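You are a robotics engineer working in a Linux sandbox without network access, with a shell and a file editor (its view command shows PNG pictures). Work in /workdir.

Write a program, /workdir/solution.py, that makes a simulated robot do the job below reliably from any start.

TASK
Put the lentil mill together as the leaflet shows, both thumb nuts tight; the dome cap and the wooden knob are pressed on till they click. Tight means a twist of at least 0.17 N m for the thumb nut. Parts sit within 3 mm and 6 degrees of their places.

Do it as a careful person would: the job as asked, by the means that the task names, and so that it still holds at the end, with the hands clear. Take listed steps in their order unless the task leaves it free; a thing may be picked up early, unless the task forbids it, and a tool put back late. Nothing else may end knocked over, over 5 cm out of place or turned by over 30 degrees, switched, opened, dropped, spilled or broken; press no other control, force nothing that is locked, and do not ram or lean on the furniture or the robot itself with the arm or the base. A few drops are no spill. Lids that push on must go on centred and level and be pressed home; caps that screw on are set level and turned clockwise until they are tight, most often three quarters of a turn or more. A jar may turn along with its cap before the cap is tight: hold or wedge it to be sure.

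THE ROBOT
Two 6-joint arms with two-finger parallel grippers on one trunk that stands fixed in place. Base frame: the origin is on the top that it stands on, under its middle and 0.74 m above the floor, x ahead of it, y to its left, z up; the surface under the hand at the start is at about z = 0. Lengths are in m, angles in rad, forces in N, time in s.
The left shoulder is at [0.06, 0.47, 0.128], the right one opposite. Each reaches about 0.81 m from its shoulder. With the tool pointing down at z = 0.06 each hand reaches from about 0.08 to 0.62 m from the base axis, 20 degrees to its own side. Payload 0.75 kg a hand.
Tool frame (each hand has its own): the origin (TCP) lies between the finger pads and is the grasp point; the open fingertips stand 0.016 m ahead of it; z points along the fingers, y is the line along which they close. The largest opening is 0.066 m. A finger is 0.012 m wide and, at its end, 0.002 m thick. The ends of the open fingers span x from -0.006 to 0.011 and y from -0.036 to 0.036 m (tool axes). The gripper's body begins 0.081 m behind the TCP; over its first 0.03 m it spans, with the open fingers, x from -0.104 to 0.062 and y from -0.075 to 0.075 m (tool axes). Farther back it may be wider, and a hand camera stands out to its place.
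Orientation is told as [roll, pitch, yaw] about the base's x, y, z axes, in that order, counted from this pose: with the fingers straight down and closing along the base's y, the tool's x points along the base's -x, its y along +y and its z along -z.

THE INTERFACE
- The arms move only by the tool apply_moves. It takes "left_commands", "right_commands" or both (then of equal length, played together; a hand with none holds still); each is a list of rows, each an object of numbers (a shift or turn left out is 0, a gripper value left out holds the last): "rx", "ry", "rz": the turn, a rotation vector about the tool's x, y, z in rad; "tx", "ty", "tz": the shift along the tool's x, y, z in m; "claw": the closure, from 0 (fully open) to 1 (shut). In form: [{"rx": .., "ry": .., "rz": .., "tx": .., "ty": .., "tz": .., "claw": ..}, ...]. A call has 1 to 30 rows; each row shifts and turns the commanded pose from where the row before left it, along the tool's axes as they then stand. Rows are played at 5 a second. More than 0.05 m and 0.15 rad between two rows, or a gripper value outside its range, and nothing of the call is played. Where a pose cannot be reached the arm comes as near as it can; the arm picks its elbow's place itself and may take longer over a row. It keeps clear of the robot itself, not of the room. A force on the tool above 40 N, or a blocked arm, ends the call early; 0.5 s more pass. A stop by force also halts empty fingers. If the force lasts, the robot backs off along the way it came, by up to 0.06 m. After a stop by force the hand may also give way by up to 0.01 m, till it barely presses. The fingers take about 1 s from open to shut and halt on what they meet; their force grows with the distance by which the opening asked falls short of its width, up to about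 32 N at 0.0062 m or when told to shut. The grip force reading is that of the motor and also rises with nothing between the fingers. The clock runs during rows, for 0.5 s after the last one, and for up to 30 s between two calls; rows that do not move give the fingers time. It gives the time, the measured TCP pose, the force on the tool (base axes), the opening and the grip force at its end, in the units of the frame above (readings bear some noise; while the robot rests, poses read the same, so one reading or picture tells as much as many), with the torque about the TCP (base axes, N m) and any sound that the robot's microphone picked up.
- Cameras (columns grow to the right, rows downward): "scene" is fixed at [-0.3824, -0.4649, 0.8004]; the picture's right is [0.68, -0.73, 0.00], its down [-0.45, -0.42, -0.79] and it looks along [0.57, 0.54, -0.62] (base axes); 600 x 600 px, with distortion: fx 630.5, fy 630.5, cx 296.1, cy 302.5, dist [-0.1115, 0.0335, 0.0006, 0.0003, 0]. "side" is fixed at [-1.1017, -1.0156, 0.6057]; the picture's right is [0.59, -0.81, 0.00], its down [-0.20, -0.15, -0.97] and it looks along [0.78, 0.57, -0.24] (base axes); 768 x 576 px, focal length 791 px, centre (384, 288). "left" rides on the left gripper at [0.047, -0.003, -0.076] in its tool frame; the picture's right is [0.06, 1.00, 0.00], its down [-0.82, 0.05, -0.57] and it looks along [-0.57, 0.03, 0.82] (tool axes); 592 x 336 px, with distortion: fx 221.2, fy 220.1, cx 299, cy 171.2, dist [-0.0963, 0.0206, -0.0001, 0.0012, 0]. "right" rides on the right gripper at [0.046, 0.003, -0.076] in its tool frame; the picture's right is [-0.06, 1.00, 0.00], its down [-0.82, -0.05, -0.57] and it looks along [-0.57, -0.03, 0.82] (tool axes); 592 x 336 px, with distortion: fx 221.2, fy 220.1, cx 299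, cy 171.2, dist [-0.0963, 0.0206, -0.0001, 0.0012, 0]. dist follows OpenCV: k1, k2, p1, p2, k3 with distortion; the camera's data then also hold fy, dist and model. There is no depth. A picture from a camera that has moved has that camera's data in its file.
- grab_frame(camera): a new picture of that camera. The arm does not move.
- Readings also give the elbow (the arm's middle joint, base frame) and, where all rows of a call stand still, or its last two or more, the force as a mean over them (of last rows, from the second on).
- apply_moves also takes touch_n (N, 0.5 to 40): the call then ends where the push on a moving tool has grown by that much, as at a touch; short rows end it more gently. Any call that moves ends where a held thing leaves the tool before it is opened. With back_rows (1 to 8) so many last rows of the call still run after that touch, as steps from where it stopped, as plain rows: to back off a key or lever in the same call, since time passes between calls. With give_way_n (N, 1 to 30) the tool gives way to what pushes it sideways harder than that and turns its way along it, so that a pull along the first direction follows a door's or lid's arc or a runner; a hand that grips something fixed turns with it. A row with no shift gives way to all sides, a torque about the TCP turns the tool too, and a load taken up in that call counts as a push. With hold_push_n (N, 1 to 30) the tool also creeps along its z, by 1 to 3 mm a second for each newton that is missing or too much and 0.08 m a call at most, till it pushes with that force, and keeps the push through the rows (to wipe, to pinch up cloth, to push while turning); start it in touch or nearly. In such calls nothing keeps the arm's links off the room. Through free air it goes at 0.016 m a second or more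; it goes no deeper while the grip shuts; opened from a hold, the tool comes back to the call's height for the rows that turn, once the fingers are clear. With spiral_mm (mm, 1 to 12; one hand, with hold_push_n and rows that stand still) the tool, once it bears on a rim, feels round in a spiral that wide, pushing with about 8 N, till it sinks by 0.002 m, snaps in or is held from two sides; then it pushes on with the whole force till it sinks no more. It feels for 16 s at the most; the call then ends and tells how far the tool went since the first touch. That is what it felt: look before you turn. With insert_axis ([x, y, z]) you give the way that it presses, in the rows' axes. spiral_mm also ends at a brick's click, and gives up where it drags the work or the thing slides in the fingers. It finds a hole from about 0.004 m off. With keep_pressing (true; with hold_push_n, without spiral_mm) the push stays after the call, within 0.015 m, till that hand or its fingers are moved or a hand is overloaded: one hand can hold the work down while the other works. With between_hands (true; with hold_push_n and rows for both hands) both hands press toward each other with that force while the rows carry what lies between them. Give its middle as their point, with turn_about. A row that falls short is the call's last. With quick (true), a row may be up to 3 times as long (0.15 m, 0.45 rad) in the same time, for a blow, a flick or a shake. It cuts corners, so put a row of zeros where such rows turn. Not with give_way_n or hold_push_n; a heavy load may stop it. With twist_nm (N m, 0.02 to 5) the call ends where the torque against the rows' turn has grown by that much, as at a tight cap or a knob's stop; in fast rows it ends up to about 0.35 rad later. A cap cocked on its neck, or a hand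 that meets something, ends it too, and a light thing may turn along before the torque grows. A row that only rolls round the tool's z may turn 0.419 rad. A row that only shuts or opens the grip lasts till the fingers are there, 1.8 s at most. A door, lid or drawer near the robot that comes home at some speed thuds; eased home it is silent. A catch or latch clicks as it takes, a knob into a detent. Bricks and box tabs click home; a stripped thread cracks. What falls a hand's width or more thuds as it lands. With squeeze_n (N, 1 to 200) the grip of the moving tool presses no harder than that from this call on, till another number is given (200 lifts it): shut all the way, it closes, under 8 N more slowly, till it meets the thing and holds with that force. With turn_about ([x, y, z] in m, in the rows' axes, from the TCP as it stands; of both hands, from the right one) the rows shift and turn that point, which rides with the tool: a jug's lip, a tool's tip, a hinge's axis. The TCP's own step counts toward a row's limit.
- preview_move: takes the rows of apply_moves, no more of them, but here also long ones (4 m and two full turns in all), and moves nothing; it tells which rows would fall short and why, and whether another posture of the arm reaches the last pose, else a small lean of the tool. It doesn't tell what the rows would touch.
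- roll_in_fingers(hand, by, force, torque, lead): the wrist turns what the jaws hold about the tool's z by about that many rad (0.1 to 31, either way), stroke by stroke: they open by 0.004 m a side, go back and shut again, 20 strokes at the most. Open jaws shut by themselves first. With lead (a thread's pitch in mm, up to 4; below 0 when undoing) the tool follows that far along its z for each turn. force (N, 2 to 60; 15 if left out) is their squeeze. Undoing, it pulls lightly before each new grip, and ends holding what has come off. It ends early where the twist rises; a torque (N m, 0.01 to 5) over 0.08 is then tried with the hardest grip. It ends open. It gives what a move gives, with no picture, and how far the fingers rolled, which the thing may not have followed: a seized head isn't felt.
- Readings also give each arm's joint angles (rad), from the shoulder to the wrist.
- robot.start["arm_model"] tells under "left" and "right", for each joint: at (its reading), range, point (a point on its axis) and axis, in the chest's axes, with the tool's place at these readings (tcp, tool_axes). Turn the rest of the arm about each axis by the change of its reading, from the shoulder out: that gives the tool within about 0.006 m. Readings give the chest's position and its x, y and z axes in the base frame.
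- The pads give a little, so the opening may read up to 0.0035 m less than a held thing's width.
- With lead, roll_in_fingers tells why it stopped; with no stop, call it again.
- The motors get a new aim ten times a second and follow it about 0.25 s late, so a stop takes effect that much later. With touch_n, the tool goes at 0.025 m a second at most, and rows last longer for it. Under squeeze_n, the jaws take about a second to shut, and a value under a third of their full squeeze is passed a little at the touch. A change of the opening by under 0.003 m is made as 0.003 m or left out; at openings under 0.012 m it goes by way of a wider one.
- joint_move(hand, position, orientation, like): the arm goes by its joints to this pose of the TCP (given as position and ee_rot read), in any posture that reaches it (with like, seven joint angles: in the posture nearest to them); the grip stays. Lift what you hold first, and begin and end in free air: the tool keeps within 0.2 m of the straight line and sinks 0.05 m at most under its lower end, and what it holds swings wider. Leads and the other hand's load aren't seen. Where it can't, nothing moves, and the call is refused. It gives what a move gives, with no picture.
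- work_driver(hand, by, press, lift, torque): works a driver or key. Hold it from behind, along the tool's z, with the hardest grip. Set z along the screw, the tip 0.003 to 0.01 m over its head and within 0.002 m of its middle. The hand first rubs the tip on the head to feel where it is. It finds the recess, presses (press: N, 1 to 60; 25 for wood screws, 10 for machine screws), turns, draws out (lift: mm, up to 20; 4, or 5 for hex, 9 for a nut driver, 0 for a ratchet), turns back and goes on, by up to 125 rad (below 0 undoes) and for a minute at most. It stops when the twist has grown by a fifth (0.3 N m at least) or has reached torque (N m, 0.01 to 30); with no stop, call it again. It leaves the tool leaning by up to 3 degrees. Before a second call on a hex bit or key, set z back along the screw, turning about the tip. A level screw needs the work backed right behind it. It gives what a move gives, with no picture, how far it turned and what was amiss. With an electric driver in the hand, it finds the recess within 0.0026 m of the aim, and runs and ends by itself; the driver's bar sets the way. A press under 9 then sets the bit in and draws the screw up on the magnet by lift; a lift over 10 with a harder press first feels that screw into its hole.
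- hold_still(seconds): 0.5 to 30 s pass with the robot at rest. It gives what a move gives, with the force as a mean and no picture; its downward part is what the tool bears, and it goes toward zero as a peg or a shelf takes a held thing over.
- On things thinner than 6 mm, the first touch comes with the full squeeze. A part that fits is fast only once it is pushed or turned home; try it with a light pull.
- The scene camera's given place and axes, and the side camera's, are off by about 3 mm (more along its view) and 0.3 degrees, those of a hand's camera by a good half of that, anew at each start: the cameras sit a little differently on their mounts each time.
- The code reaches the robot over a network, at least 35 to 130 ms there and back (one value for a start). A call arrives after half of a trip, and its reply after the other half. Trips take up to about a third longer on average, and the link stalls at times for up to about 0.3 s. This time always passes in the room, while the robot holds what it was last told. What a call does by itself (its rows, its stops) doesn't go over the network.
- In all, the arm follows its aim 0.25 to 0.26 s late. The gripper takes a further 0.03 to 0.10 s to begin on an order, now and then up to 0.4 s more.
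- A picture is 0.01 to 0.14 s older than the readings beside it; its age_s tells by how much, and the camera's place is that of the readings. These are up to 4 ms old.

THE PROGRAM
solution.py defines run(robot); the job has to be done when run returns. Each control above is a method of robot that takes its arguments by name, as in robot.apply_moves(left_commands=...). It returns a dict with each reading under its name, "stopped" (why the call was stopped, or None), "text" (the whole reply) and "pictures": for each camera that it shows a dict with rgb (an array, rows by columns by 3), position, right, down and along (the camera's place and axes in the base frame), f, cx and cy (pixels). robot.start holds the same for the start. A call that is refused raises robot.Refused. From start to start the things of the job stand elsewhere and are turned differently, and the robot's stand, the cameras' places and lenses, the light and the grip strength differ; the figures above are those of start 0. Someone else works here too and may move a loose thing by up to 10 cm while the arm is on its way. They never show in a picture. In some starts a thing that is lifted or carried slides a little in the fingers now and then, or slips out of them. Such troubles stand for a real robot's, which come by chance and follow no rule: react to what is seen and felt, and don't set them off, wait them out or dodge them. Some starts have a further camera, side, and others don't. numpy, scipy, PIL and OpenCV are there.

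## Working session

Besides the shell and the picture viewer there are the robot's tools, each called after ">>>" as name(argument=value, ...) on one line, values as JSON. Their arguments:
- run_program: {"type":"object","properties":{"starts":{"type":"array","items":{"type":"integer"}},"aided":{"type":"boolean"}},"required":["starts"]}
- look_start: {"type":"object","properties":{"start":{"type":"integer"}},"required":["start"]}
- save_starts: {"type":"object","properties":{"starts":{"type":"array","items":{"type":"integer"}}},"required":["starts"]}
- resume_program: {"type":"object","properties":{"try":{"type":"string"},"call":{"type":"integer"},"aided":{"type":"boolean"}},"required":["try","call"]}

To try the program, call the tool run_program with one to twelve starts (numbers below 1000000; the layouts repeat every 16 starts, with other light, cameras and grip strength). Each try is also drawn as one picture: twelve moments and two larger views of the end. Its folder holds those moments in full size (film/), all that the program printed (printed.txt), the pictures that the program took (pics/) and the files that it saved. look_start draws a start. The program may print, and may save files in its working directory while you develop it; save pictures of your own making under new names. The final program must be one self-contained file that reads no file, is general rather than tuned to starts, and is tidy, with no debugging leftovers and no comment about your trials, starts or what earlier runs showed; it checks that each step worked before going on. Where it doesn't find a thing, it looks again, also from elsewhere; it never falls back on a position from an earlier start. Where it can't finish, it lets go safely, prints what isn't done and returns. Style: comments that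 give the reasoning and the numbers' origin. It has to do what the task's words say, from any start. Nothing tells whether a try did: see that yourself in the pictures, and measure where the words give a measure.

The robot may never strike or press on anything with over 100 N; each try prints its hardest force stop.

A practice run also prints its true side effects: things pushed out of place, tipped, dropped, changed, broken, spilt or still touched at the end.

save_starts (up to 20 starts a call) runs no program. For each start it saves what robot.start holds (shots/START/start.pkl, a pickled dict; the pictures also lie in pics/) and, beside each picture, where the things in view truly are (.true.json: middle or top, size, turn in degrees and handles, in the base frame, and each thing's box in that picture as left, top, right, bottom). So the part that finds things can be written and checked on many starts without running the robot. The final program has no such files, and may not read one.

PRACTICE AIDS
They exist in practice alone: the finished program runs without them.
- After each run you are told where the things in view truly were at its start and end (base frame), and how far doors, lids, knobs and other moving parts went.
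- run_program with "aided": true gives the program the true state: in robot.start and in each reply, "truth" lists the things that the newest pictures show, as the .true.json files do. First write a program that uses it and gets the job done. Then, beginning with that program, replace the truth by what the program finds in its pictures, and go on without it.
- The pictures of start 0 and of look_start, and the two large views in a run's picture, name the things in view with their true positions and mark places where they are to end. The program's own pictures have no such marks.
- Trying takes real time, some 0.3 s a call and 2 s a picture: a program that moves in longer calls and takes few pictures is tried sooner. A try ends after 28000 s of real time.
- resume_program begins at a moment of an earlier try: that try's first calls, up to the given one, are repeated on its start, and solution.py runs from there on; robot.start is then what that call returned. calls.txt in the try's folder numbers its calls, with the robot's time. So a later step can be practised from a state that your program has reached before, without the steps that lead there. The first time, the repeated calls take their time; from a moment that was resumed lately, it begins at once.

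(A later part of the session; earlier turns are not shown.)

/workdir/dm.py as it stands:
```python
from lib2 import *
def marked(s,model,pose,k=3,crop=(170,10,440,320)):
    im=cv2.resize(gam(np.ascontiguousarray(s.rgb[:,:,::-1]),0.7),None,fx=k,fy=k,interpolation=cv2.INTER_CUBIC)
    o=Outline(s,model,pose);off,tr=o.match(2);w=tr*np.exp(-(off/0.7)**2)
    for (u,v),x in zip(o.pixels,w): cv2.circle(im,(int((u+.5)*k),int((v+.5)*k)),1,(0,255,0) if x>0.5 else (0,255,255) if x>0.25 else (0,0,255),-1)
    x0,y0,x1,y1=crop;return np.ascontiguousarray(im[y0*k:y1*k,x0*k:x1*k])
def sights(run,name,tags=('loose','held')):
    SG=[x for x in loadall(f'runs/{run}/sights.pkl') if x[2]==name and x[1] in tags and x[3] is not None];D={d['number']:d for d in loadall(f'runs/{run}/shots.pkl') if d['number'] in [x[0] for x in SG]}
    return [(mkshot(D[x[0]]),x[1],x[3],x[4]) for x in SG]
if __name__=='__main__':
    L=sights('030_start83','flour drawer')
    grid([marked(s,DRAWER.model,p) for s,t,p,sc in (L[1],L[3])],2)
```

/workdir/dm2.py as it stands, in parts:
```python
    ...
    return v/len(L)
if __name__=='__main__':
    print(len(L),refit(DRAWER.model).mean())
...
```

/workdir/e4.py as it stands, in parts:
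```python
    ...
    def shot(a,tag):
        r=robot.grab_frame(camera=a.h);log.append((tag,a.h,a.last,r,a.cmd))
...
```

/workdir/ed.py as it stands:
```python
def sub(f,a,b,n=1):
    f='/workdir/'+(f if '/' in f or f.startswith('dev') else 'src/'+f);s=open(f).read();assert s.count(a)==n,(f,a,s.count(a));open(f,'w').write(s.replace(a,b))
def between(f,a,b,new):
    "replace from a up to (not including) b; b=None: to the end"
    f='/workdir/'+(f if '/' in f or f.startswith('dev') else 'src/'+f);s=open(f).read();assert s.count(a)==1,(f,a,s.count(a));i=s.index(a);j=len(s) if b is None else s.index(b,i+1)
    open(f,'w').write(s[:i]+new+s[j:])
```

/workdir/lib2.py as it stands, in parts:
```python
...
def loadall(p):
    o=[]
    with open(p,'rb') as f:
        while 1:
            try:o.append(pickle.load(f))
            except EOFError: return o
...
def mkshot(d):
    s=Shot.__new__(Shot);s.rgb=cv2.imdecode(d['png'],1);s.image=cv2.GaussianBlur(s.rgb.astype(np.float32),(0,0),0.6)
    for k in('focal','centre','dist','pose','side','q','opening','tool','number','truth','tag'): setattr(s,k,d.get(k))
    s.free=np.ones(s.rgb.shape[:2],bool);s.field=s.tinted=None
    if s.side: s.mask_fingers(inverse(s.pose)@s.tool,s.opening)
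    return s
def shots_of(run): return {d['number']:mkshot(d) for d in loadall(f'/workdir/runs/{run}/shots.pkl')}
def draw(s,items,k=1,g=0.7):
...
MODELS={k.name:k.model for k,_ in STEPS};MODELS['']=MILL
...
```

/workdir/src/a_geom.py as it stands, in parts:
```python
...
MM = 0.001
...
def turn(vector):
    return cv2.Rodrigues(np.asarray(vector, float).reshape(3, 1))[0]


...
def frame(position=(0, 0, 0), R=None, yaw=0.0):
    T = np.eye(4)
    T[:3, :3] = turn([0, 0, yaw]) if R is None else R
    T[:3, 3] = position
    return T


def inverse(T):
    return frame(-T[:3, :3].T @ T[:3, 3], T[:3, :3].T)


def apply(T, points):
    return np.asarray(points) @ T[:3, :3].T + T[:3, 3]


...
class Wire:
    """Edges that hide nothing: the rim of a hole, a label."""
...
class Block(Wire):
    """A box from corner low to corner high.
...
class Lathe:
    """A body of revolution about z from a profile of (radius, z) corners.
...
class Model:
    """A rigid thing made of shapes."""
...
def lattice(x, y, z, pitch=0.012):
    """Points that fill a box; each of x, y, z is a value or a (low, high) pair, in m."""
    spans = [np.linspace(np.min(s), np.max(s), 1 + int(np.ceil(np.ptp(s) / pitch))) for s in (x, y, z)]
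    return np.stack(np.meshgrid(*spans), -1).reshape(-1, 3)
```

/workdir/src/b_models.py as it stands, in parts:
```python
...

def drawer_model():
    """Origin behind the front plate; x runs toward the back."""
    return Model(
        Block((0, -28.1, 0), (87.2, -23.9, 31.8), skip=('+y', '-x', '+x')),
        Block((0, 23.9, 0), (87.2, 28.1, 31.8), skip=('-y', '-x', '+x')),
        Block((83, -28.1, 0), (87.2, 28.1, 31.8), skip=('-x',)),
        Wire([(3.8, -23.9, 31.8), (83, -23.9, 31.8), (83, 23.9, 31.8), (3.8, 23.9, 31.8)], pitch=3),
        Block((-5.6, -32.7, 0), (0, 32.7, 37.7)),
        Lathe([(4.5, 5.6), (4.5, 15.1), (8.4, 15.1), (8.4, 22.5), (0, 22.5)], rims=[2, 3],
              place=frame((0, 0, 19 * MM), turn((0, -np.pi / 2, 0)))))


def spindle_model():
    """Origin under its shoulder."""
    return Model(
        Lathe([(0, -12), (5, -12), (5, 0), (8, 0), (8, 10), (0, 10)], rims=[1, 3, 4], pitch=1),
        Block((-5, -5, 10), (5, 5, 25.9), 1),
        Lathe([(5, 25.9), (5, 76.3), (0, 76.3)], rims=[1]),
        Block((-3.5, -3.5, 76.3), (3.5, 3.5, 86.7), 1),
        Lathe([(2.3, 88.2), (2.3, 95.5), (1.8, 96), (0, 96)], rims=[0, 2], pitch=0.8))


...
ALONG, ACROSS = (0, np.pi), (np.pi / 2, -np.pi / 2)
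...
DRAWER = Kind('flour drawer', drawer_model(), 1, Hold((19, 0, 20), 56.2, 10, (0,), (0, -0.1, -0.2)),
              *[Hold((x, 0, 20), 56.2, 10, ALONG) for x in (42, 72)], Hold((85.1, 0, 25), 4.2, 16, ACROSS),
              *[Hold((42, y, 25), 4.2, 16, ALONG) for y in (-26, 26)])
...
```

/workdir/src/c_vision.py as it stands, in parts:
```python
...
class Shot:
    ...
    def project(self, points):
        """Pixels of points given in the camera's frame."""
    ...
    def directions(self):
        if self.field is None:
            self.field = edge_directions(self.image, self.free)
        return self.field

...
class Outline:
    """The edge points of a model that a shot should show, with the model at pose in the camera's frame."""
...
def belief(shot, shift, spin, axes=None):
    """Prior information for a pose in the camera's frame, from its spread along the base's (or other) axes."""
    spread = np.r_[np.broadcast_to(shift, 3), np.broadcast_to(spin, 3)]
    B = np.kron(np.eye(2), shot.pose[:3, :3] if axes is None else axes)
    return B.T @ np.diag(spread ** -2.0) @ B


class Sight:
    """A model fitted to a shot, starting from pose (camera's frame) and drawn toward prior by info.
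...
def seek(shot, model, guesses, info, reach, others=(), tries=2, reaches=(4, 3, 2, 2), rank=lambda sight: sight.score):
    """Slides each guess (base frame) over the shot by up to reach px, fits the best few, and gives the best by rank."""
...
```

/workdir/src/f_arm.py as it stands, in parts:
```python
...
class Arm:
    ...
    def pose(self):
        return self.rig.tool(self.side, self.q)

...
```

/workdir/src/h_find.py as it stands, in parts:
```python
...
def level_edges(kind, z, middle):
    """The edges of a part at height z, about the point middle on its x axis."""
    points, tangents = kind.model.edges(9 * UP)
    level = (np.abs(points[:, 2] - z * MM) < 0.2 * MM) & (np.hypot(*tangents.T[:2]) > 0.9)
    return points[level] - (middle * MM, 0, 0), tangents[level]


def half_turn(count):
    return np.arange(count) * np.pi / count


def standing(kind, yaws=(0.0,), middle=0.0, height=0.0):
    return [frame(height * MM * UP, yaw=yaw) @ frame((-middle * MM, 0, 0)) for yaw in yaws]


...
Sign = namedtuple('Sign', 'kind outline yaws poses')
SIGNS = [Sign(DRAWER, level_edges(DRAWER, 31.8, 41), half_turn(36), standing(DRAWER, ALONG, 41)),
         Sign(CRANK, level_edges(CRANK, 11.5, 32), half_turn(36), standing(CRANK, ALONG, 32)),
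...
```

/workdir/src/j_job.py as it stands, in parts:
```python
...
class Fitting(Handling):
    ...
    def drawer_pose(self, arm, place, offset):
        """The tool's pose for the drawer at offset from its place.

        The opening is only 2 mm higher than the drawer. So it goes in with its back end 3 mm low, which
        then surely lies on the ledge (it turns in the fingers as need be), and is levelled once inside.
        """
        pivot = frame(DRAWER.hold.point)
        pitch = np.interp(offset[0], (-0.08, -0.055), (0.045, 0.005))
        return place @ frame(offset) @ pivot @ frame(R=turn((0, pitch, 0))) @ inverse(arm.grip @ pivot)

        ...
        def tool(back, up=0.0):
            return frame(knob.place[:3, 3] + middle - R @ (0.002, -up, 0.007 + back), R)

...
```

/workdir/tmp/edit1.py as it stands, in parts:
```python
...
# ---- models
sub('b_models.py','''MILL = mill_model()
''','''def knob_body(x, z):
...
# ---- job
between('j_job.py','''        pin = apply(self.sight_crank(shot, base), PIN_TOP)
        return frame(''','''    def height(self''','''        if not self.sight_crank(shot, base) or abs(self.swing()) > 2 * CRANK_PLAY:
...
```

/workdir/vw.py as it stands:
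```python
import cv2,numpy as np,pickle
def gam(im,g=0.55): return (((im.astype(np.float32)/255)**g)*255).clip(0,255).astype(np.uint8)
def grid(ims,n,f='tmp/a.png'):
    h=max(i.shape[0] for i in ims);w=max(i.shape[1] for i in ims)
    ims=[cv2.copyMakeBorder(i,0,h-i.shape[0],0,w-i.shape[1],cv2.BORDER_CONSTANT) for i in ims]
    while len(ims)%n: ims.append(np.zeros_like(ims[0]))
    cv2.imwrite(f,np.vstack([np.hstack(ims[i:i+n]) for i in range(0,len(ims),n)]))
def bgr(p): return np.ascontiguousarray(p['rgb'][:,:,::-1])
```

```bash
cd /workdir && export PYTHONPATH=/workdir:$PYTHONPATH OPENBLAS_NUM_THREADS=1 && cat > tmp/e.py <<'E'
from ed import *
between('b_models.py',"def drawer_model():","def spindle_model():",
'''def drawer_model():
    """Origin behind the front plate, whose rounded top seems 1.7 mm lower than it is; x runs toward the back."""
    return Model(
        Block((0, -28, 0), (88.4, -24, 32), skip=('+y', '-x', '+x')),
        Block((0, 24, 0), (88.4, 28, 32), skip=('-y', '-x', '+x')),
        Block((84.2, -28, 0), (88.4, 28, 32), skip=('-x',)),
        *[Wire([(4, -24, z), (84.2, -24, z), (84.2, 24, z), (4, 24, z)], pitch=3) for z in (4, 32)],
        Block((-6, -32.5, 0), (-0.2, 32.5, 35.3)),
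        Lathe([(4.5, 6), (4.5, 11.3), (8.4, 15.3), (8.4, 20.5), (4.2, 22.6), (0, 22.6)], rims=[2],
              place=frame((0, 0, 18.8 * MM), turn((0, -np.pi / 2, 0)))))


''')
sub('h_find.py',"level_edges(DRAWER, 31.8, 41), half_turn(36), standing(DRAWER, ALONG, 41)","level_edges(DRAWER, 32, 44), half_turn(36), standing(DRAWER, ALONG, 44)")
sub('j_job.py',"(0.045, 0.005))","(0.052, 0.012))")
E
python3 tmp/e.py; grep -B1 -A1 "SLID" runs/02[3-8]*/dev.txt runs/030*/dev.txt | grep -v "^--" | grep "SLID\|held" | grep -v ROUND | cut -c6-190 | awk '/SLID/{s=$NF;getline;print s,$0}' | sed 's/dev.txt//' | cut -c1-170
```

```text
0.211 023_start43/-   #32 held 0.5 274 [196.8  70.2   9.1] 0 [  -2.6   -0.1    2.8    0.5 -139.4   -8.3] T[226, 70, 31] -90 3
0.172 023_start43/-   #43 held 0.4 52 [296.5  70.7  15.3] -1 [  -8.     0.2   -5.2    0.5 -187.4    3.4] T[326, 70, 28] -91 1
0.595 023_start43/-   #68 held 0.85 86 [344.3 138.7 113.2] -60 [ 0.4 -0.   1.8 -0.1 44.1  0.1] T[343, 138, 120] 102 3
0.495 023_start43/-   #76 held 0.84 87 [344.1  -1.3 114.1] 30 [ 0.1 -0.   3.4  0.3 11.7 -0.1] T[343, -1, 121] -87 2
0.599 023_start43/-   #82 held 0.75 38 [348.   68.1 121.2] 104 [ -0.9   0.2   1.3   0.6 -25.7   0.6] T[346, 69, 127] -178 0
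0.564 023_start44/-   #90 held 0.74 41 [352.6  66.7 119.9] -165 [ -2.2  -0.1   2.8  -0.2 -77.2  -0.5] T[345, 70, 127] -51 0
0.32 023_start44/-   #97 held 0.58 59 [101.   -1.2  -0.5] 0 [   0.1   -0.3   -1.9    0.1 -264.5    2. ] T[95, 3, 7] -28 0
0.316 023_start44/-   #98 held 0.67 64 [350.1  68.9 162.6] 76 [ -0.2   1.   -0.5   1.5 219.3 -14.9] T[344, 69, 170] 46 16
0.34 023_start45/-   #36 held 0.47 69 [246.5  69.5  10.3] 1 [ -0.8  -0.4  -2.2  -0.8   1.2 -21.5] T[283, 71, 26] -91 2
0.278 023_start45/-   #37 held 0.42 36 [284.1  68.6  10. ] -1 [  2.5   0.2   1.9  -0.8 270.2   9.9] T[326, 71, 27] -90 0
0.256 023_start45/-   #40 held 0.41 46 [290.2  68.3   6.2] 1 [ -1.7  -0.    2.8   1.3  61.1 -22.2] T[326, 70, 27] -90 1
0.538 023_start45/-   #83 held 0.72 40 [342.7  66.3 120.4] 135 [ -1.7   0.1   2.3   0.1 -72.4   0.1] T[346, 69, 127] 121 0
0.315 023_start46/-   #37 held 0.53 32 [290.8 119.9  10.8] 0 [  3.6  -0.    0.9   0.5 291.8  -4.6] T[326, 121, 28] -90 1
0.335 023_start46/-   #39 held 0.48 47 [298.6 120.    4.9] 0 [-2.6 -0.1  3.1  0.  47.8 -2.8] T[325, 121, 27] -91 0
0.515 023_start46/-   #46 held 0.72 318 [349.5 117.9  56.8] 90 [ 3.4  0.3 -3.  -1.3 81.7  8.2] T[347, 118, 98] -89 4
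0.555 023_start46/-   #75 held 0.73 40 [350.3 117.5 120.5] -60 [ -1.2   0.3   1.8   0.5 -41.6   0.7] T[346, 120, 127] -8 0
0.326 023_start46/-   #77 held 0.61 183 [ 554.6 -155.9   -0.1] -148 [ 0.2 -1.2 -0.3 -1.4  6.7 -2.7] T[527, -170, 13] -148 0
0.264 023_start47/-   #34 held 0.43 45 [297.4  68.5   7. ] -1 [-1.8 -0.   2.1 -0.  54.4 -0.6] T[325, 70, 27] -91 1
0.367 023_start47/-   #38 held 0.56 332 [349.5  63.7  91.7] 91 [ -2.7  -0.5   4.3  -5.7 -75.7 -27.2] T[346, 67, 133] -85 3
0.614 023_start47/-   #70 held 0.77 43 [349.8  66.4 121.8] -60 [ -0.5  -0.1   0.5  -0.  -19.7  -0. ] T[346, 68, 127] 94 0
0.427 023_start47/-   #84 held 0.58 217 [346.5  67.4 164.6] -91 [ 0.4 -0.   1.8  0.8 40.5  2.4] T[342, 37, 176] -91 2
0.297 023_start47/-   #86 held 0.58 210 [350.5  67.7 133.9] -90 [  1.   -0.2  -4.5   1.5 138.8 -10.4] T[347, 36, 142] -89 8
0.652 023_start47/-   #101 held 0.79 118 [345.9   4.3 170.6] 90 [ -0.9  -0.   -1.4   0.7 -39.4  -4.8] T[341, 6, 185] -61 1
0.311 023_start48/-   #38 held 0.56 31 [284.8 118.4  10.1] 0 [  3.8  -0.    0.8   0.5 288.2  -4.8] T[326, 120, 28] -91 1
0.531 023_start48/-   #53 held 0.68 121 [340.3 116.  161.9] 1 [ -0.2  -0.1   2.4   0.8  38.  -21.3] T[343, 119, 171] 3 2
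0.265 023_start48/-   #60 held 0.59 211 [341.1 113.4  71.2] 178 [  -3.1   -0.1   -1.4    1.4 -203.7   11.9] T[344, 118, 81] 97 12
0.3 023_start48/-   #62 held 0.57 223 [342.6 114.6  70.6] -177 [  -1.5   -0.7    0.7    4.  -158.9    2.2] T[346, 119, 80] 93 9
0.62 023_start48/-   #91 held 0.76 40 [343.8 114.4 120.9] 0 [ -0.8  -0.1   1.5  -0.  -16.3  -0. ] T[346, 118, 127] 168 0
0.235 023_start50/-   #34 held 0.42 69 [244.   69.3   2.6] 1 [-1.  -0.2  5.3 -0.1 92.4 -5.2] T[284, 70, 26] -89 2
0.401 023_start50/-   #35 held 0.56 47 [293.7  68.4  10.2] 0 [  -6.    -0.1   -1.3   -0.8 -147.3   -8.9] T[326, 69, 28] -90 1
0.715 023_start50/-   #74 held 0.89 36 [341.7  66.5 121.4] -45 [ -0.5  -0.    0.7  -0.1 -21.5   0.2] T[346, 69, 127] 42 0
0.367 023_start51/-   #35 held 0.53 81 [259.   68.4   1.8] 0 [ -5.3  -0.2   6.2  -0.3 -33.1  -3.6] T[286, 70, 27] -89 0
0.338 023_start51/-   #38 held 0.52 72 [261.5  68.1   2.8] 0 [ -5.7  -0.2   5.2  -0.2 -42.8  -3.6] T[288, 70, 27] -88 0
0.269 023_start51/-   #42 held 0.43 47 [294.4  69.4   6.9] 1 [ -1.7  -0.6   3.5   0.1  77.2 -20.2] T[325, 70, 28] -90 1
0.418 023_start51/-   #48 held 0.6 304 [346.4  69.1  57.4] 2 [  3.9  -0.6  -2.1   1.9  67.8 -23.8] T[346, 67, 98] -86 4
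0.543 023_start51/-   #79 held 0.68 89 [346.5   0.4 114.8] -74 [ -1.   -0.1   0.5  -0.4 -55.5  -0.7] T[345, 2, 122] 40 0
0.57 023_start51/-   #92 held 0.7 37 [347.1  67.7 121.5] -105 [ -0.7  -0.    0.8   0.  -43.9   0. ] T[346, 70, 127] -104 0
0.619 023_start51/-   #104 held 0.78 50 [345.1  67.6 169.8] -166 [  0.4  -0.1   0.5   0.1 118.   -0.4] T[344, 69, 179] 32 1
0.328 023_start52/-   #33 held 0.55 74 [256.4  70.3  -0.9] 0 [ 2.1 -0.   8.9  0.2 19.3 -2.9] T[282, 71, 26] -91 4
0.239 023_start52/-   #34 held 0.53 45 [304.   69.8   6.4] -1 [  -4.5    0.    -2.9   -0.  -125.2   -0.4] T[327, 71, 27] -90 0
0.5 023_start52/-   #37 held 0.64 341 [355.7  67.3  91.7] 89 [ -1.4   0.4   3.2   0.1 -42.7  10.8] T[349, 70, 134] -90 2
0.279 023_start52/-   #51 held 0.67 226 [350.9  67.4  72. ] -177 [  3.2  -0.2  -5.    3.1  88.  -59.2] T[346, 69, 82] -87 5
0.314 023_start52/-   #53 held 0.64 233 [350.2  67.3  70.8] -177 [  -2.    -0.3    0.5   -0.4 -194.9   40.3] T[346, 70, 80] -87 11
0.603 023_start52/-   #82 held 0.77 37 [353.1  66.  119.5] 105 [ -1.9   0.1   2.7   0.3 -65.7   0.6] T[346, 69, 127] -84 0
0.604 023_start53/-   #75 held 0.78 36 [347.2  68.7 119.6] -45 [ -2.2   0.1   2.7   0.3 -83.9   0.7] T[346, 69, 127] 132 0
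0.543 023_start53/-   #102 held 0.71 124 [342.2   6.1 170.2] 15 [ -0.9  -0.1  -0.1   0.6 -48.3  -5.1] T[342, 6, 185] 13 2
0.288 023_start54/-   #32 held 0.46 33 [289.3  70.7  10.1] 0 [  2.3  -0.    1.5   0.1 279.5  -0.8] T[326, 69, 28] -90 1
0.541 023_start54/-   #93 held 0.76 44 [347.6  69.2 119.8] -165 [ -1.9   0.2   2.4   0.6 -74.4   1.4] T[346, 70, 127] -54 0
0.351 023_start55/-   #33 held 0.5 289 [201.8  69.8  15.4] -1 [ 0.5 -0.1  0.5  0.7 18.4  8. ] T[235, 72, 31] -90 5
0.283 023_start55/-   #36 held 0.42 48 [296.1  67.9   8.1] 0 [-2.8  0.   0.8  0.   7.3 -7.7] T[326, 70, 27] -91 1
0.325 023_start55/-   #47 held 0.59 123 [345.8  65.8 163.7] -89 [ -0.7  -0.    4.3  -1.2 -13.2 -16.3] T[344, 68, 173] 93 0
0.572 023_start55/-   #77 held 0.8 35 [348.4  65.5 120.5] 165 [ -0.8   0.1   1.6   0.3 -17.1   0.2] T[346, 68, 127] 27 0
0.412 023_start55/-   #83 held 0.59 226 [344.7  69.3 166.2] -91 [ 0.3  0.1  1.6  1.6 31.9  5.6] T[343, 40, 177] -90 2
0.59 026_start53/-   #1 held 0.84 89 [344.7 140.2 109.6] -105 [ 0.2  0.   1.8  0.4 42.8 -0.6] T[346, 139, 116] 102 3
0.623 027_start56/-   #78 held 0.79 37 [344.1 173.3 120.1] 91 [ -2.1  -0.    2.3   0.2 -85.3   0.5] T[345, 169, 127] -34 0
0.454 027_start56/-   #87 held 0.73 55 [337.9 174.8 165.7] 75 [ 2.4 -0.7 -5.2 -0.4 -6.6  5.4] T[340, 169, 173] -54 1
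0.191 027_start57/:   SLID 0.592
0.291 027_start57/-   #87 held 0.44 213 [214.6  37.5  -1.8] -180 [ -2.3   0.7   0.9   0.2 -14.    0.9] T[182, 38, 13] -179 0
0.237 027_start57/-   #92 held 0.66 58 [ 235.3 -243.6   -0.3] 0 [-2.2 -0.9  1.2 -0.6 73.5  1.3] T[235, -243, 7] 128 0
0.376 027_start57/-   #95 held 0.77 53 [220.9  38.7  -1.4] 60 [-1.6  0.5 -0.5  0.2  5.6 -0. ] T[220, 39, 7] -172 0
0.54 027_start59/-   #79 held 0.7 42 [348.5  67.6 120.4] 104 [ -1.5   0.2   2.1   0.5 -56.    0.9] T[346, 70, 127] -178 1
0.304 027_start59/-   #88 held 0.53 224 [346.9  68.3 139.9] -91 [  1.2   0.1  -5.3   0.5 186.    3.7] T[345, 36, 147] -90 10
0.622 027_start60/-   #90 held 0.79 33 [352.   66.5 121.2] -165 [ -0.7  -0.2   1.1  -0.2 -24.7  -0.2] T[345, 69, 127] -40 0
0.537 027_start60/-   #99 held 0.76 68 [348.7  67.  169.6] 75 [  1.1   0.2  -2.1   0.  -18.3  -0.9] T[342, 70, 177] 46 1
0.152 027_start61/-   #72 held 0.65 99 [ 151.1 -102.5    2.3] 0 [-2.  -1.  -1.3 -1.  31.4  4.7] T[154, -102, 5] -14 0
0.537 027_start61/-   #73 held 0.68 105 [218.8  41.2  30.4] 30 [ -1.9  -0.1   2.4   0.  -55.8  -0.1] T[223, 41, 36] 16 2
0.151 027_start61/-   #75 held 0.77 102 [222.6  34.9   1.1] 30 [ -2.7  -0.2   0.1  -0.5 -22.4  -0.4] T[226, 36, 5] 16 0
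0.62 027_start61/-   #78 held 0.77 39 [343.2  67.8 120.2] 135 [ -1.7   0.1   2.1   0.1 -59.8   0.2] T[345, 70, 127] 121 1
0.277 027_start61/-   #83 held 0.51 234 [207.3  11.2   1.8] -150 [-1.9 -0.1 -0.6 -0.6 -5.7  1.8] T[184, -3, 13] -150 0
0.311 027_start61/-   #86 held 0.52 221 [340.3  69.6 132.9] -92 [  0.5   0.2  -3.4  -0.2 124.2   4. ] T[342, 37, 142] -92 7
0.525 027_start62/-   #71 held 0.7 42 [349.8 118.4 119. ] -59 [  -3.3    0.     3.4   -0.1 -175.2   -0.4] T[344, 121, 127] -5 1
0.245 027_start62/-   #79 held 0.46 230 [350.1 120.4 141.6] -90 [  1.4  -0.1  -6.2   1.3 223.9  -5. ] T[346, 87, 147] -90 12
0.446 027_start63/-   #46 held 0.65 121 [351.4  73.2 166.2] 91 [  0.5   0.    3.6   1.5  23.6 -18.9] T[348, 71, 175] 92 0
0.295 027_start63/-   #92 held 0.53 156 [ 404.4 -198.5    1.9] -144 [ 0.7  1.  -0.2  0.2  3.4  8.5] T[376, -219, 13] -143 0
0.527 027_start66/-   #70 held 0.7 35 [341.5  68.1 120.9] -60 [ -1.1  -0.2   1.2  -0.1 -47.9  -0.5] T[345, 69, 127] 23 1
0.7 027_start66/-   #82 held 0.85 49 [338.4  70.1 155.1] 30 [ 0.8  0.1 -1.6  0.1 -3.  -0.7] T[343, 70, 162] 30 1
0.264 027_start67/-   #69 held 0.72 421 [347.5  74.5 156.1] 90 [ 0.2 -0.1  7.   3.3  4.1 -0.3] T[346, 73, 174] 90 0
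0.531 027_start67/-   #88 held 0.74 45 [346.5  70.2 122.2] -105 [ -0.4  -0.1   0.6  -0.3 -19.9  -0.5] T[345, 69, 127] -115 1
0.331 027_start67/-   #95 held 0.67 50 [392.9 -73.1  -0.7] 0 [ 1.8  1.1  0.2  0.5 34.8 -0.5] T[390, -76, 7] -164 0
0.488 027_start68/-   #63 held 0.64 92 [349.8  -0.4 115.7] -30 [ -1.1  -0.    0.7  -0.5 -56.3  -0.9] T[346, 3, 122] 33 0
0.583 027_start68/-   #73 held 0.83 36 [351.5  64.7 120.7] 165 [ -2.1   0.1   2.5   0.4 -83.8   1.1] T[346, 69, 127] -7 0
0.374 027_start68/-   #75 held 0.55 237 [ 150.8 -190.9    1.3] 92 [-1.6 -1.1  0.2 -0.3 -2.9  2.5] T[147, -160, 13] 92 0
0.273 027_start68/-   #78 held 0.44 211 [210.5  35.8  -0.8] 180 [-2.  -0.1 -0.  -0.7 -9.   2.6] T[175, 37, 13] 180 0
0.659 028_start69/-   #80 held 0.81 38 [345.7  69.8 121.5] -45 [ -0.7  -0.1   1.1   0.1 -21.1   0.1] T[346, 69, 127] 132 0
0.362 028_start70/-   #38 held 0.6 131 [204.2  78.8  23. ] 91 [  0.    0.    4.1  -0.2  16.4 -24.7] T[203, 77, 31] -177 1
0.324 028_start70/-   #41 held 0.6 124 [344.8  71.7 164.5] 92 [ -0.1  -0.    4.5   1.9   6.4 -20.4] T[344, 68, 174] -177 1
0.536 028_start70/-   #74 held 0.8 32 [348.4  70.6 117.8] -164 [  -3.5    0.1    4.5    0.1 -135.8    0.2] T[345, 70, 127] -38 0
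0.327 028_start70/-   #76 held 0.53 146 [ 438.9 -205.8   -1.3] -89 [ 0.1  1.3 -0.1  0.8  2.9  4.2] T[436, -242, 13] -90 0
0.665 028_start71/-   #66 held 0.82 91 [348.3 138.1 115.6] -60 [-0.  -0.   2.5  0.3 -0.3  0. ] T[346, 141, 123] -100 1
0.531 028_start71/-   #79 held 0.72 37 [347.9  64.9 120.8] 165 [ -1.1   0.    1.7   0.  -27.9   0. ] T[346, 68, 127] 27 1
0.304 028_start71/-   #82 held 0.65 144 [ 414.5 -246.    -0.4] -22 [ -3.   -0.8   0.1  -0.4 -21.5   6.1] T[442, -256, 13] -22 0
0.514 028_start72/-   #91 held 0.82 53 [338.2 174.  163.7] 75 [  1.5  -0.3  -3.1  -0.2 -13.9   2.3] T[342, 168, 171] -55 1
0.437 028_start73/-   #41 held 0.61 341 [350.9  65.7  68.2] 91 [ 1.  -0.1 -3.9 -1.9 60.5 -9.4] T[350, 66, 110] -87 2
0.322 028_start74/-   #63 held 0.52 121 [334.1  72.4 162.5] 1 [ -0.8  -0.1   4.4  -0.5   5.7 -21.4] T[342, 70, 173] -178 0
0.426 028_start75/-   #34 held 0.62 300 [347.8  68.6  95.1] -1 [ -2.4   0.2   1.1  -4.3 -64.    6.2] T[346, 70, 137] -86 3
0.208 028_start75/:   SLID 0.271
0.67 028_start75/-   #72 held 0.81 40 [349.   69.6 121. ] -60 [ -1.1   0.1   1.5   0.3 -34.1   0.4] T[346, 70, 127] 19 0
0.41 028_start76/-   #102 held 0.6 66 [349.7  67.8 168.7] 75 [  -0.1    0.1   -0.8    0.  -113.6    0.7] T[341, 71, 177] 45 1
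0.133 028_start77/-   #76 held 0.73 101 [ 151.  -101.2    0.3] 0 [ -3.2  -0.5   1.2  -0.3 -29.8   0.9] T[155, -102, 5] -10 1
0.564 028_start77/-   #82 held 0.74 38 [344.   67.1 119. ] 135 [  -3.2    0.2    3.9    0.4 -123.1    1.2] T[346, 70, 127] 127 0
0.287 028_start77/-   #87 held 0.53 231 [205.   14.9   1.9] -151 [-1.3  0.6 -1.1 -0.5 -3.1 10.7] T[181, 1, 13] -151 0
0.365 028_start77/-   #90 held 0.53 229 [341.9  69.1 132.9] -90 [ 0.4 -0.1 -2.4  0.2 83.4 -4.4] T[345, 37, 143] -90 5
0.296 028_start77/-   #93 held 0.66 50 [258.8 -95.4   3. ] 0 [  -1.5    0.3   -2.9    0.4 -211.6    0.2] T[262, -94, 7] -37 0
0.676 028_start77/-   #94 held 0.82 47 [339.   69.7 166.2] 29 [  0.5   0.    2.    0.  259.2  -0.2] T[343, 69, 174] -7 11
0.6 028_start78/-   #49 held 0.73 104 [ 300.  -125.4   17.3] -168 [  0.6   0.4  -0.4   0.1  19.6 -10.5] T[289, -123, 13] -72 110
0.669 028_start78/-   #50 held 0.82 44 [168.   95.2  42.5] 179 [ -0.    0.3   0.2  -0.1 -50.2  10.6] T[156, 99, 41] -114 94
0.331 028_start78/-   #110 held 0.51 113 [201.9 118.6  17.2] 145 [-0.   0.3  2.2 -0.1 54.6 17.5] T[194, 126, 13] -113 110
0.153 028_start79/-   #32 held 0.28 295 [209.7  68.2  20.8] 0 [  -6.3    0.1   14.4   -2.4 -274.9    0.3] T[231, 69, 32] -90 3
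0.287 028_start79/-   #50 held 0.56 215 [147.5  20.7   1.3] 11 [2.  0.8 1.2 3.8 3.7 3.1] T[174, 26, 19] -78 0
0.503 028_start80/-   #28 held 0.85 118 [250.8 274.6   0.5] 129 [ 1.5 -0.5  0.5 -1.5 -4.6 -0.3] T[232, 301, 19] 39 0
0.172 030_start81/-   #51 held 0.43 299 [204.3  71.3  22.3] 0 [  -6.2    1.8    9.5    2.8 -305.5  -10.1] T[233, 68, 54] -90 17
0.505 030_start82/-   #46 held 0.67 320 [341.7  68.   56.6] 90 [ 3.4 -0.1 -2.9  0.3 84.8 -3. ] T[347, 68, 98] -90 3
0.494 030_start82/-   #82 held 0.66 43 [343.3  66.1 118.4] -60 [  -3.3    0.4    3.4    1.1 -153.     5.1] T[345, 70, 127] 23 0
0.315 030_start82/-   #91 held 0.51 222 [342.4  67.1 132.5] -90 [ 0.4 -0.1 -2.7  1.5 98.8 -2. ] T[346, 37, 142] -90 5
0.243 030_start83/:   SLID 0.57
0.397 030_start83/-   #82 held 0.55 234 [344.3  73.2 164.9] -90 [ 0.4 -0.   1.1 -0.6 42.4  1.4] T[341, 40, 176] -91 3
0.562 030_start84/-   #74 held 0.78 41 [351.8  67.1 121. ] 105 [ -1.5   0.2   1.6   0.4 -63.1   0.8] T[346, 70, 127] -67 0
0.321 030_start84/-   #76 held 0.63 239 [ 152.3 -190.4    0.5] 91 [-2.2 -1.1  0.  -1.3 -2.3  5. ] T[148, -160, 13] 91 0
0.222 030_start84/-   #79 held 0.41 217 [232.   15.6  -1.8] 180 [ -2.5  -0.    1.   -0.3 -16.8   3.5] T[197, 16, 13] -180 0
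0.517 030_start84/-   #87 held 0.77 46 [363.5  47.  143.3] -61 [  0.5  -0.1  -1.6  -0.5 284.9   2.5] T[358, 49, 153] -58 23
0.489 030_start86/-   #38 held 0.68 330 [347.5  72.1  56.3] 90 [ 3.5  0.3 -3.  -0.9 85.5  6.9] T[347, 68, 98] -89 4
0.609 030_start86/-   #80 held 0.79 38 [348.3  71.  120.9] -165 [ -0.7   0.1   1.1   0.3 -26.1   0.3] T[346, 69, 127] -54 0
0.28 030_start86/-   #83 held 0.44 148 [ 440.2 -206.9   -1.6] -88 [ -1.9  -0.4   0.1   0.2   1.5 -16.4] T[437, -242, 13] -89 0
0.331 030_start86/-   #89 held 0.5 219 [346.3  73.5 133.2] -91 [  0.3   0.2  -6.5  -0.7 170.7  11.8] T[344, 38, 141] -92 8
0.404 030_start86/-   #95 held 0.83 49 [222.   38.1  -2.5] 90 [-1.8 -0.2  1.2 -0.1 98.9  0.2] T[220, 36, 7] 150 0
0.344 030_start87/-   #107 held 0.58 148 [ 357.3 -224.     0.4] -29 [ 0.7  1.4 -0.5  1.2  4.5 -0.8] T[383, -238, 13] -29 0
0.221 030_start88/-   #85 held 0.48 55 [ 205.1 -117.5    4.1] 0 [  -1.9    0.1   -3.8   -0.  -106.3    0.5] T[204, -118, 7] -128 0
0.412 030_start89/-   #41 held 0.63 330 [347.8  68.8  56.9] 0 [ 4.6 -0.2 -2.7 -0.9 99.9 -8.7] T[348, 67, 99] -88 5
0.495 030_start89/-   #81 held 0.64 34 [348.1  67.1 120.6] -90 [ -1.    0.1   1.6   0.1 -24.5   0.1] T[346, 69, 127] -153 0
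0.133 030_start90/-   #35 held 0.33 292 [192.3  73.    8. ] 1 [  -1.1   -0.2    2.     0.3 -107.9   -9.1] T[252, 73, 29] 91 4
0.134 030_start90/-   #39 held 0.37 285 [194.6  68.3  34. ] 0 [  -4.5   -0.2    3.3   -0.  -252.8    0.6] T[250, 68, 63] 90 13
0.137 030_start90/-   #45 held 0.36 286 [194.3  70.   33.6] 0 [  -4.3    0.     3.3    1.  -254.8    6.9] T[250, 70, 62] 90 14
0.149 030_start90/-   #51 held 0.36 285 [194.8  69.6  34.9] 0 [  -4.3   -0.1    3.5   -0.1 -247.4   -1.4] T[250, 69, 63] 90 13
0.146 030_start90/-   #57 held 0.36 287 [194.7  67.2  33.9] 0 [  -4.5   -0.     3.9    0.6 -249.6    7.4] T[250, 67, 63] 90 13
0.145 030_start90/-   #63 held 0.36 285 [194.9  68.6  34.7] 0 [  -4.2   -0.     3.4   -0.3 -246.8    2. ] T[250, 68, 63] 90 13
0.113 030_start90/-   #69 held 0.38 286 [195.1  69.2  33.1] 0 [  -4.6   -0.1    3.6   -0.3 -263.5    0.8] T[250, 69, 62] 90 14
0.143 030_start90/-   #75 held 0.37 274 [195.2  68.5  34.5] 0 [  -5.    -0.2    2.1   -1.  -233.4    2.3] T[250, 68, 62] 90 14
0.138 030_start90/-   #82 held 0.35 287 [194.5  68.6  35.4] 0 [  -4.2   -0.     3.4   -0.3 -248.    -0.9] T[250, 68, 63] 90 13
0.148 030_start90/-   #88 held 0.36 286 [195.   68.   33.9] 0 [  -4.5   -0.     4.    -0.4 -251.7    0.9] T[250, 68, 63] 90 13
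0.386 030_start91/-   #75 held 0.57 88 [203.   58.1  27.3] 120 [-0.2 -0.1  2.8 -0.1 -7.3  0.3] T[201, 61, 35] -4 2
0.512 030_start91/-   #102 held 0.71 84 [346.1  -0.9  97.1] -32 [ 0.1 -0.  -2.6  0.3 -4.5  0.2] T[345, 0, 104] 56 0
0.587 030_start91/-   #108 held 0.8 41 [348.3  67.2 121.8] 105 [ -0.7   0.2   0.8   0.4 -31.8   0.4] T[347, 69, 127] -178 0
0.45 030_start91/-   #110 held 0.7 202 [ 246.1 -265.8    1.7] 7 [-1.8 -0.7  0.4  0.5 -4.9 -0.1] T[276, -261, 13] 7 0
0.272 030_start91/-   #118 held 0.49 217 [345.6  69.  150.6] -91 [ -0.1  -0.3  -8.6   0.8 119.5  -9.6] T[344, 38, 161] -90 4
0.48 030_start92/-   #107 held 0.66 69 [351.1  66.7 169.7] 75 [  0.7  -0.1  -1.7   0.  -50.5   0.6] T[344, 69, 177] 47 1
```

```bash
cd /workdir && export PYTHONPATH=/workdir:$PYTHONPATH OPENBLAS_NUM_THREADS=1 && cat > sl.py <<'E'
from lib2 import *
import time,re
def coarse(shot,model,pose,others=()):
    mount=inverse(shot.tool)@shot.pose;grip=mount@pose;pads=frame((0.002,0,0.009))
    guesses=[shot.tool@frame((0,0,sl))@pads@frame(R=turn((0,t,0)))@inverse(pads)@grip for sl in(-0.004,0,0.004,0.008) for t in(0,-.12,.12,-.24,.24)]
    return seek(shot,model,guesses,belief(shot,(0.003,0.0005,0.003),(0.005,0.1,0.03),mount[:3,:3]),5,others,5)
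def dense(shot,model,pose,others=(),T=0.5,n=5):
    mount=inverse(shot.tool)@shot.pose;grip=mount@pose;pads=frame((0.002,0,0.009));found=[]
    shifts=lattice((-0.007,0.007),0,(-0.007,0.012),0.001)@mount[:3,:3]
    for t in np.arange(-T,T+0.001,0.03):
        p=inverse(mount)@pads@frame(R=turn((0,t,0)))@inverse(pads)@grip
        o=Outline(shot,model,p,others)
        if len(o.points)<12: continue
        px=shot.project(apply(p,o.points)+shifts[:,None]).astype(np.float32)
        f=cv2.remap(shot.directions(),px,None,cv2.INTER_LINEAR);nx,ny=o.normals.T
        sc=(f[...,0]*(nx*nx-ny*ny)+f[...,1]*2*nx*ny).mean(1)
        found.append((sc.max(),frame(shifts[sc.argmax()])@p))
    info=belief(shot,(0.003,0.0005,0.003),(0.005,0.1,0.03),mount[:3,:3])
    return max((Sight(shot,model,p,info,others=others) for _,p in sorted(found,key=lambda f:-f[0])[:n]),key=lambda s:s.score)
def tilt(s): return np.degrees(np.arccos(s.place[2,2].clip(-1,1)))
if __name__=='__main__':
  for run in sys.argv[1:]:
    for r in sorted(glob.glob('runs/'+run)):
        SG=[x for x in loadall(r+'/sights.pkl') if x[1] in('held','loose') and x[3] is not None];want={}
        for a,b in zip(SG,SG[1:]):
            if a[1]==b[1]=='held' and a[2]==b[2]: want[b[0]]=(a,b)
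        for d in loadall(r+'/shots.pkl'):
            if d['number'] in want:
                a,b=want[d['number']];s=mkshot(d);m=MODELS[a[2]];mount=inverse(s.tool)@s.pose
                if np.hypot(*(s.tool[:2,3]-(0.345,s.tool[1,3]*0+0.1)))<0.09 and s.tool[2,3]<0.1: continue
                plain=Sight(s,m,a[3],belief(s,(0.001,0.0005,0.0005),(0.005,0.008,0.03),mount[:3,:3]));c=coarse(s,m,a[3]);t0=time.time();e=dense(s,m,a[3]);t0=time.time()-t0
                T=[t for t in s.truth or [] if t['name']==a[2]];T=T and min(T,key=lambda t:np.linalg.norm(np.array(t['centre'])-s.tool[:3,3]))['tilt']
                print(r[5:8]+r[-2:],d['number'],a[2].replace(' ','_'),'%.2f %.2f %.2f %.2f'%(a[4],plain.score,c.score,e.score),'%.1f %.1f %.1f'%(tilt(plain),tilt(c),tilt(e)),T if T!=[] else -1,'%.2f'%t0,flush=True)
E
(python3 sl.py '028_start7[2-9]' 023_start43 023_start55 > tmp/s1.txt &  python3 sl.py '030_start8*' '030_start9[12]' > tmp/s2.txt; wait); cat > tmp/an.py <<'E'
import numpy as np
R=[l.split() for f in('tmp/s1.txt','tmp/s2.txt') for l in open(f)];print(len(R),np.mean([float(r[-1]) for r in R]))
err={'old':[],'new':[]}
for r in R:
    prev,p,c,e,tp,tc,te,T=map(float,r[3:11])
    if T<0 or T>60: continue
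    old=tc if c>p+0.13 else tp;new=te if e>p+0.13 else tp
    err['old'].append(abs(old-T));err['new'].append(abs(new-T))
    if abs(old-T)>4.5 or abs(new-T)>4.5: print(*r[:-1])
for k,v in err.items(): print(k,np.mean(v),np.percentile(v,[90,99]))
E
python3 tmp/an.py
```

```text
609 0.1700985221674877
02876 102 dome_cap 0.53 0.41 0.60 0.57 0.4 6.8 3.1 1
02876 103 dome_cap 0.60 0.64 0.69 0.67 0.2 9.3 4.3 7
02877 94 dome_cap 0.66 0.68 0.82 0.82 0.2 14.5 17.0 11
02879 32 flour_drawer 0.42 0.12 0.28 0.28 2.4 9.4 17.8 3
03083 79 spacer_collar 0.76 0.38 0.49 0.45 5.7 2.8 26.0 0
03084 87 dome_cap 0.76 0.51 0.77 0.82 4.0 12.2 22.0 23
03084 88 dome_cap 0.77 0.61 0.68 0.68 0.1 13.9 15.8 10
03086 96 dome_cap 0.83 0.79 0.80 0.80 0.1 0.1 1.2 5
03086 97 dome_cap 0.79 0.85 0.85 0.84 0.2 0.6 5.9 5
03088 86 dome_cap 0.48 0.59 0.71 0.70 0.7 0.4 6.7 6
03088 87 dome_cap 0.59 0.63 0.72 0.72 0.4 6.3 3.7 5
03091 117 mill_crank 0.55 0.37 0.48 0.51 1.4 8.5 8.7 9
old 0.5145936981757877 [0.8   5.692]
new 0.4981757877280265 [0.8   4.898]
```

```bash
cd /workdir && export PYTHONPATH=/workdir:$PYTHONPATH OPENBLAS_NUM_THREADS=1 && cat > tmp/t.py <<'E'
from dm import *
flip=frame((0.088,0,0),yaw=np.pi)
for run in('030_start90','030_start81','030_start88','028_start74'):
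  for s,t,p,sc in sights(run,'flour drawer',('loose',))[:1]:
    o=[seek(s,DRAWER.model,[s.pose@p@f],belief(s,(0.02,0.02,0.0012),(0.004,0.004,0.2)),8) for f in(np.eye(4),flip)]
    print(run,[(round(x.score,2),x.count) for x in o])
s,t,p,sc=[x for x in sights('030_start81','flour drawer') if x[0].number==51][0];p0=[x for x in sights('030_start81','flour drawer') if x[0].number==50][0][2]
import sl
for f in(sl.coarse,sl.dense): x=f(s,DRAWER.model,p0);print(x.score,sl.tilt(x),x.place[:3,3])
E
python3 tmp/t.py; cut -c1-200 runs/030_start91/dev.txt | grep -v "tour \|search \|mill 0\|CHECK" | awk '/STEP mill crank/{p=1} p' | head -60;  cat runs/02[78]*/dev.txt runs/030*/dev.txt | grep -B1 " aim " | awk '$2=="held" && $3<0.36' | cut -c1-140
```

```text
030_start90 [(0.43, 371), (0.52, 361)]
030_start81 [(0.7, 371), (0.5, 361)]
030_start88 [(0.61, 373), (0.44, 369)]
028_start74 [(0.58, 373), (0.37, 363)]
0.38050584891454825 15.226833852443287 [0.205 0.071 0.022]
0.6269823877533153 18.188122612012826 [0.205 0.069 0.026]
STEP mill crank loose 1 1223.0
  shift mill crank right [64.  0. 20.] 0.007 0.025 1.421 [180.   71.2]
   #109 loose 0.69 285 [ 246.8 -265.9    1.8] 7  T[276, -261, 13] 7 0
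   arrive [1.2 0.7 1.1] [ 4.5 -2.7  0.9]
   opening 5.7 6.8 29.5
   SLID 0.45
   #110 held 0.7 202 [ 246.1 -265.8    1.7] 7 [-1.8 -0.7  0.4  0.5 -4.9 -0.1] T[276, -261, 13] 7 0
   #111 held 0.69 201 [182.6  68.   27.6] -90 [-0.1 -0.  -0.2 -0.4 -0.9  1.8] T[180, 39, 41] -89 1
   set down [-0.3  0.1  1.   0.2  3.9  1.2]
ROUND mill crank loose 2 1250.3
  plan mill crank 0.025 [array([  0. , -90.1]), array([  0. , -90.5])]
   #112 loose 0.55 247 [178.1  72.   -0.5] -90  T[177, 41, 13] -89 0
   #113 loose 0.54 245 [177.9  72.1  -0.5] -90  T[177, 41, 13] -89 0
   arrive [ 0.5 -0.1  0.6] [-1.8 -1.4 -1.7]
   opening 11.1 11.0 28.9
   #114 held 0.42 229 [178.5  72.   -0.4] -90 [-1.  -0.1  0.   0.6 -0.4  1. ] T[177, 41, 13] -89 0
ROUND mill crank held 3 1267.7
   #115 held 0.54 232 [345.6  71.5 166. ] -90 [-0.1  0.1  0.2 -0.4 -3.   0.1] T[345, 41, 178] -90 0
   #115 aim 0.48 73 [ 0.3  0.1 -0.2 -0.   0.2 -0.4] 
   #116 held 0.55 230 [346.5  70.1 153.2] -90 [-0.  -0.   0.1 -0.7 -0.8 -0.8] T[346, 40, 166] -90 0
   #116 aim 0.45 62 [-0.   0.   0.1  0.1 -0.  -0.2] 
   settle 0 [ 1.2 -1.7  3.6]
   settle 1 [-0.5 -0.1  1. ]
   over [  0.3   0.5  21.3 -18.5 -13.3  -1.5]
   dipped [ 1.6 -0.9 10.9 -5.6 -4.1 -1.5] [-0.5 -0.4  1.4] 
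   felt  since the first touch: [-0.0022, 0.0018, -0.0063] | stopped in row 5 (left hand): it sank and bears again, or is held from two sides; the commanded pose is now the measured one
   #117 held 0.37 200 [346.5  69.4 123.7] -92 [ 0.   0.4  0.1  1.   1.5 14.7] T[344, 38, 141] -91 9
   wiggle 0 [  0.2   0.4  -9.2 -21.7 -12.7 -20.1] [-0.5  0.9  0.1]
   SLID 0.272
   #118 held 0.49 217 [345.6  69.  150.6] -91 [ -0.1  -0.3  -8.6   0.8 119.5  -9.6] T[344, 38, 161] -90 4
TROUBLE the mill crank does not go all the way down ['advance:2756', 'seat_part:2681', 'slide_down:2294']
ROUND mill crank held 4 1299.2
   #119 held 0.49 217 [345.9  67.7 156.4] -91 [ 0.1 -0.  -0.1  0.5 -0.2 -1.1] T[344, 37, 167] -90 3
   #120 held 0.53 218 [204.4 267.8  23.9] -60 [-0.1  0.   0.2  0.1 -4.1  0.3] T[218, 241, 36] -60 1
   !! stops so far: 1, the hardest at 47 N | stopped in row 7 (left hand): the force on the tool passed its limit at 47 N (the readings are from after the stop); the commanded pose is now the measured
TROUBLE stopped in row 7 (left hand): the force on the tool passed its limit at 47 N (the readings are from after the stop); the commanded pose is now the measured one ['take_stock:2749', 'put_aside:2
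ROUND mill crank held 5 1309.9
   #121 held 0.44 215 [204.5 268.7   6.5] -60 [ 0.1  0.  -0.2  0.6  1.   1.9] T[218, 242, 19] -60 1
   #122 held 0.52 217 [204.9 268.4  22.6] -60 [-0.1 -0.   0.2 -0.4 -3.6 -2.7] T[219, 242, 35] -59 0
   !! stops so far: 2, the hardest at 47 N | stopped in row 8 (left hand): the force on the tool passed its limit at 46 N (the readings are from after the stop); the commanded pose is now the measured
TROUBLE stopped in row 8 (left hand): the force on the tool passed its limit at 46 N (the readings are from after the stop); the commanded pose is now the measured one ['take_stock:2749', 'put_aside:2
ROUND mill crank held 6 1318.1
   #123 held 0.44 215 [204.6 269.6   6. ] -60 [ 0.1  0.  -0.1  0.   2.3  3.1] T[218, 243, 18] -59 1
   #124 held 0.52 217 [203.5 269.3  22.2] -60 [-0.1 -0.   0.2 -0.7 -3.7 -2.1] T[217, 242, 35] -59 1
   !! stops so far: 3, the hardest at 49 N | stopped in row 8 (left hand): the force on the tool passed its limit at 49 N (the readings are from after the stop); the commanded pose is now the measured
TROUBLE stopped in row 8 (left hand): the force on the tool passed its limit at 49 N (the readings are from after the stop); the commanded pose is now the measured one ['take_stock:2749', 'put_aside:2
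ROUND mill crank held 7 1326.3
   #125 held 0.43 215 [203.6 269.5   6.5] -60 [ 0.1 -0.  -0.2  0.1  1.3  1.9] T[218, 243, 19] -59 1
   #126 held 0.52 216 [204.4 269.3  21.2] -60 [-0.1  0.   0.1 -1.  -2.3 -1.8] T[218, 242, 33] -59 1
   !! stops so far: 4, the hardest at 49 N | stopped in row 6 (left hand): the force on the tool passed its limit at 47 N (the readings are from after the stop); the commanded pose is now the measured
TROUBLE stopped in row 6 (left hand): the force on the tool passed its limit at 47 N (the readings are from after the stop); the commanded pose is now the measured one ['take_stock:2749', 'put_aside:2
ROUND mill crank held 8 1334.1
   #127 held 0.43 215 [204.2 270.3   6.2] -61 [ 0.1 -0.  -0.2 -0.1  1.6  1.7] T[218, 243, 19] -60 0
   #128 held 0.52 214 [203.1 270.5  21.6] -60 [-0.1  0.   0.1 -1.  -2.8 -1.6] T[217, 244, 34] -59 1
   !! stops so far: 5, the hardest at 49 N | stopped in row 7 (left hand): the force on the tool passed its limit at 42 N (the readings are from after the stop); the commanded pose is now the measured
TROUBLE stopped in row 7 (left hand): the force on the tool passed its limit at 42 N (the readings are from after the stop); the commanded pose is now the measured one ['take_stock:2749', 'put_aside:2
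ROUND mill crank held 9 1342.1
   #129 held 0.44 215 [203.3 270.6   6.5] -60 [ 0.1 -0.  -0.1  0.2  0.4  1.8] T[217, 244, 18] -59 1
   #130 held 0.51 215 [203.4 269.2  21.5] -60 [-0.1  0.   0.1 -0.8 -2.8 -2.8] T[217, 242, 34] -59 1
   !! stops so far: 6, the hardest at 50 N | stopped in row 7 (left hand): the force on the tool passed its limit at 50 N (the readings are from after the stop); the commanded pose is now the measured
   #32 held 0.28 295 [209.7  68.2  20.8] 0 [  -6.3    0.1   14.4   -2.4 -274.9    0.3] T[231, 69, 32] -90 3
   #33 held 0.35 288 [176.   72.4  31.6] -1 [ 0.1  0.1 -0.3 -0.3 -4.2  0.1] T[237, 71, 47] 89 3
   #34 held 0.35 288 [191.2  71.2  15.4] 0 [ 0.1 -0.  -0.1 -0.   0.8 -0.3] T[253, 70, 31] 90 2
   #40 held 0.17 286 [191.8  69.1  19.6] 0 [ 0.8  0.1 -1.   0.3  7.6 -0.8] T[249, 68, 52] 89 26
   #46 held 0.16 288 [191.9  70.5  18.2] 0 [ 0.8  0.2 -0.5  0.5 17.5 -3.2] T[249, 69, 51] 89 27
   #52 held 0.19 285 [192.   69.3  18.6] 0 [ 0.9 -0.2 -0.2 -0.1 12.2 -6.3] T[249, 69, 52] 90 26
   #58 held 0.14 287 [191.3  68.9  18.7] 0 [ 0.6 -0.1 -0.5 -0.6 19.4 -0.5] T[249, 68, 51] 89 27
   #64 held 0.15 286 [191.6  69.5  19.3] 0 [ 1.2  0.1 -0.8 -0.1 13.9  0.7] T[249, 68, 52] 89 26
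   #70 held 0.12 287 [192.7  70.4  17.4] 0 [-0.   0.3  0.   0.6  1.6  3.7] T[249, 69, 51] 89 28
   #76 held 0.19 274 [192.6  69.   17.7] 0 [ 0.9  0.2 -0.4  0.   2.2  4.4] T[249, 68, 50] 89 28
   #82 held 0.35 287 [194.5  68.6  35.4] 0 [  -4.2   -0.     3.4   -0.3 -248.    -0.9] T[250, 68, 63] 90 13
   #83 held 0.18 286 [191.9  69.1  18.6] 0 [ 0.8 -0.  -0.6 -0.1 12.8  2. ] T[249, 68, 51] 90 27
   #89 held 0.19 285 [191.8  68.7  18. ] 0 [ 1.1  0.  -0.2  0.5 15.1 -1.6] T[249, 68, 51] 90 27
```

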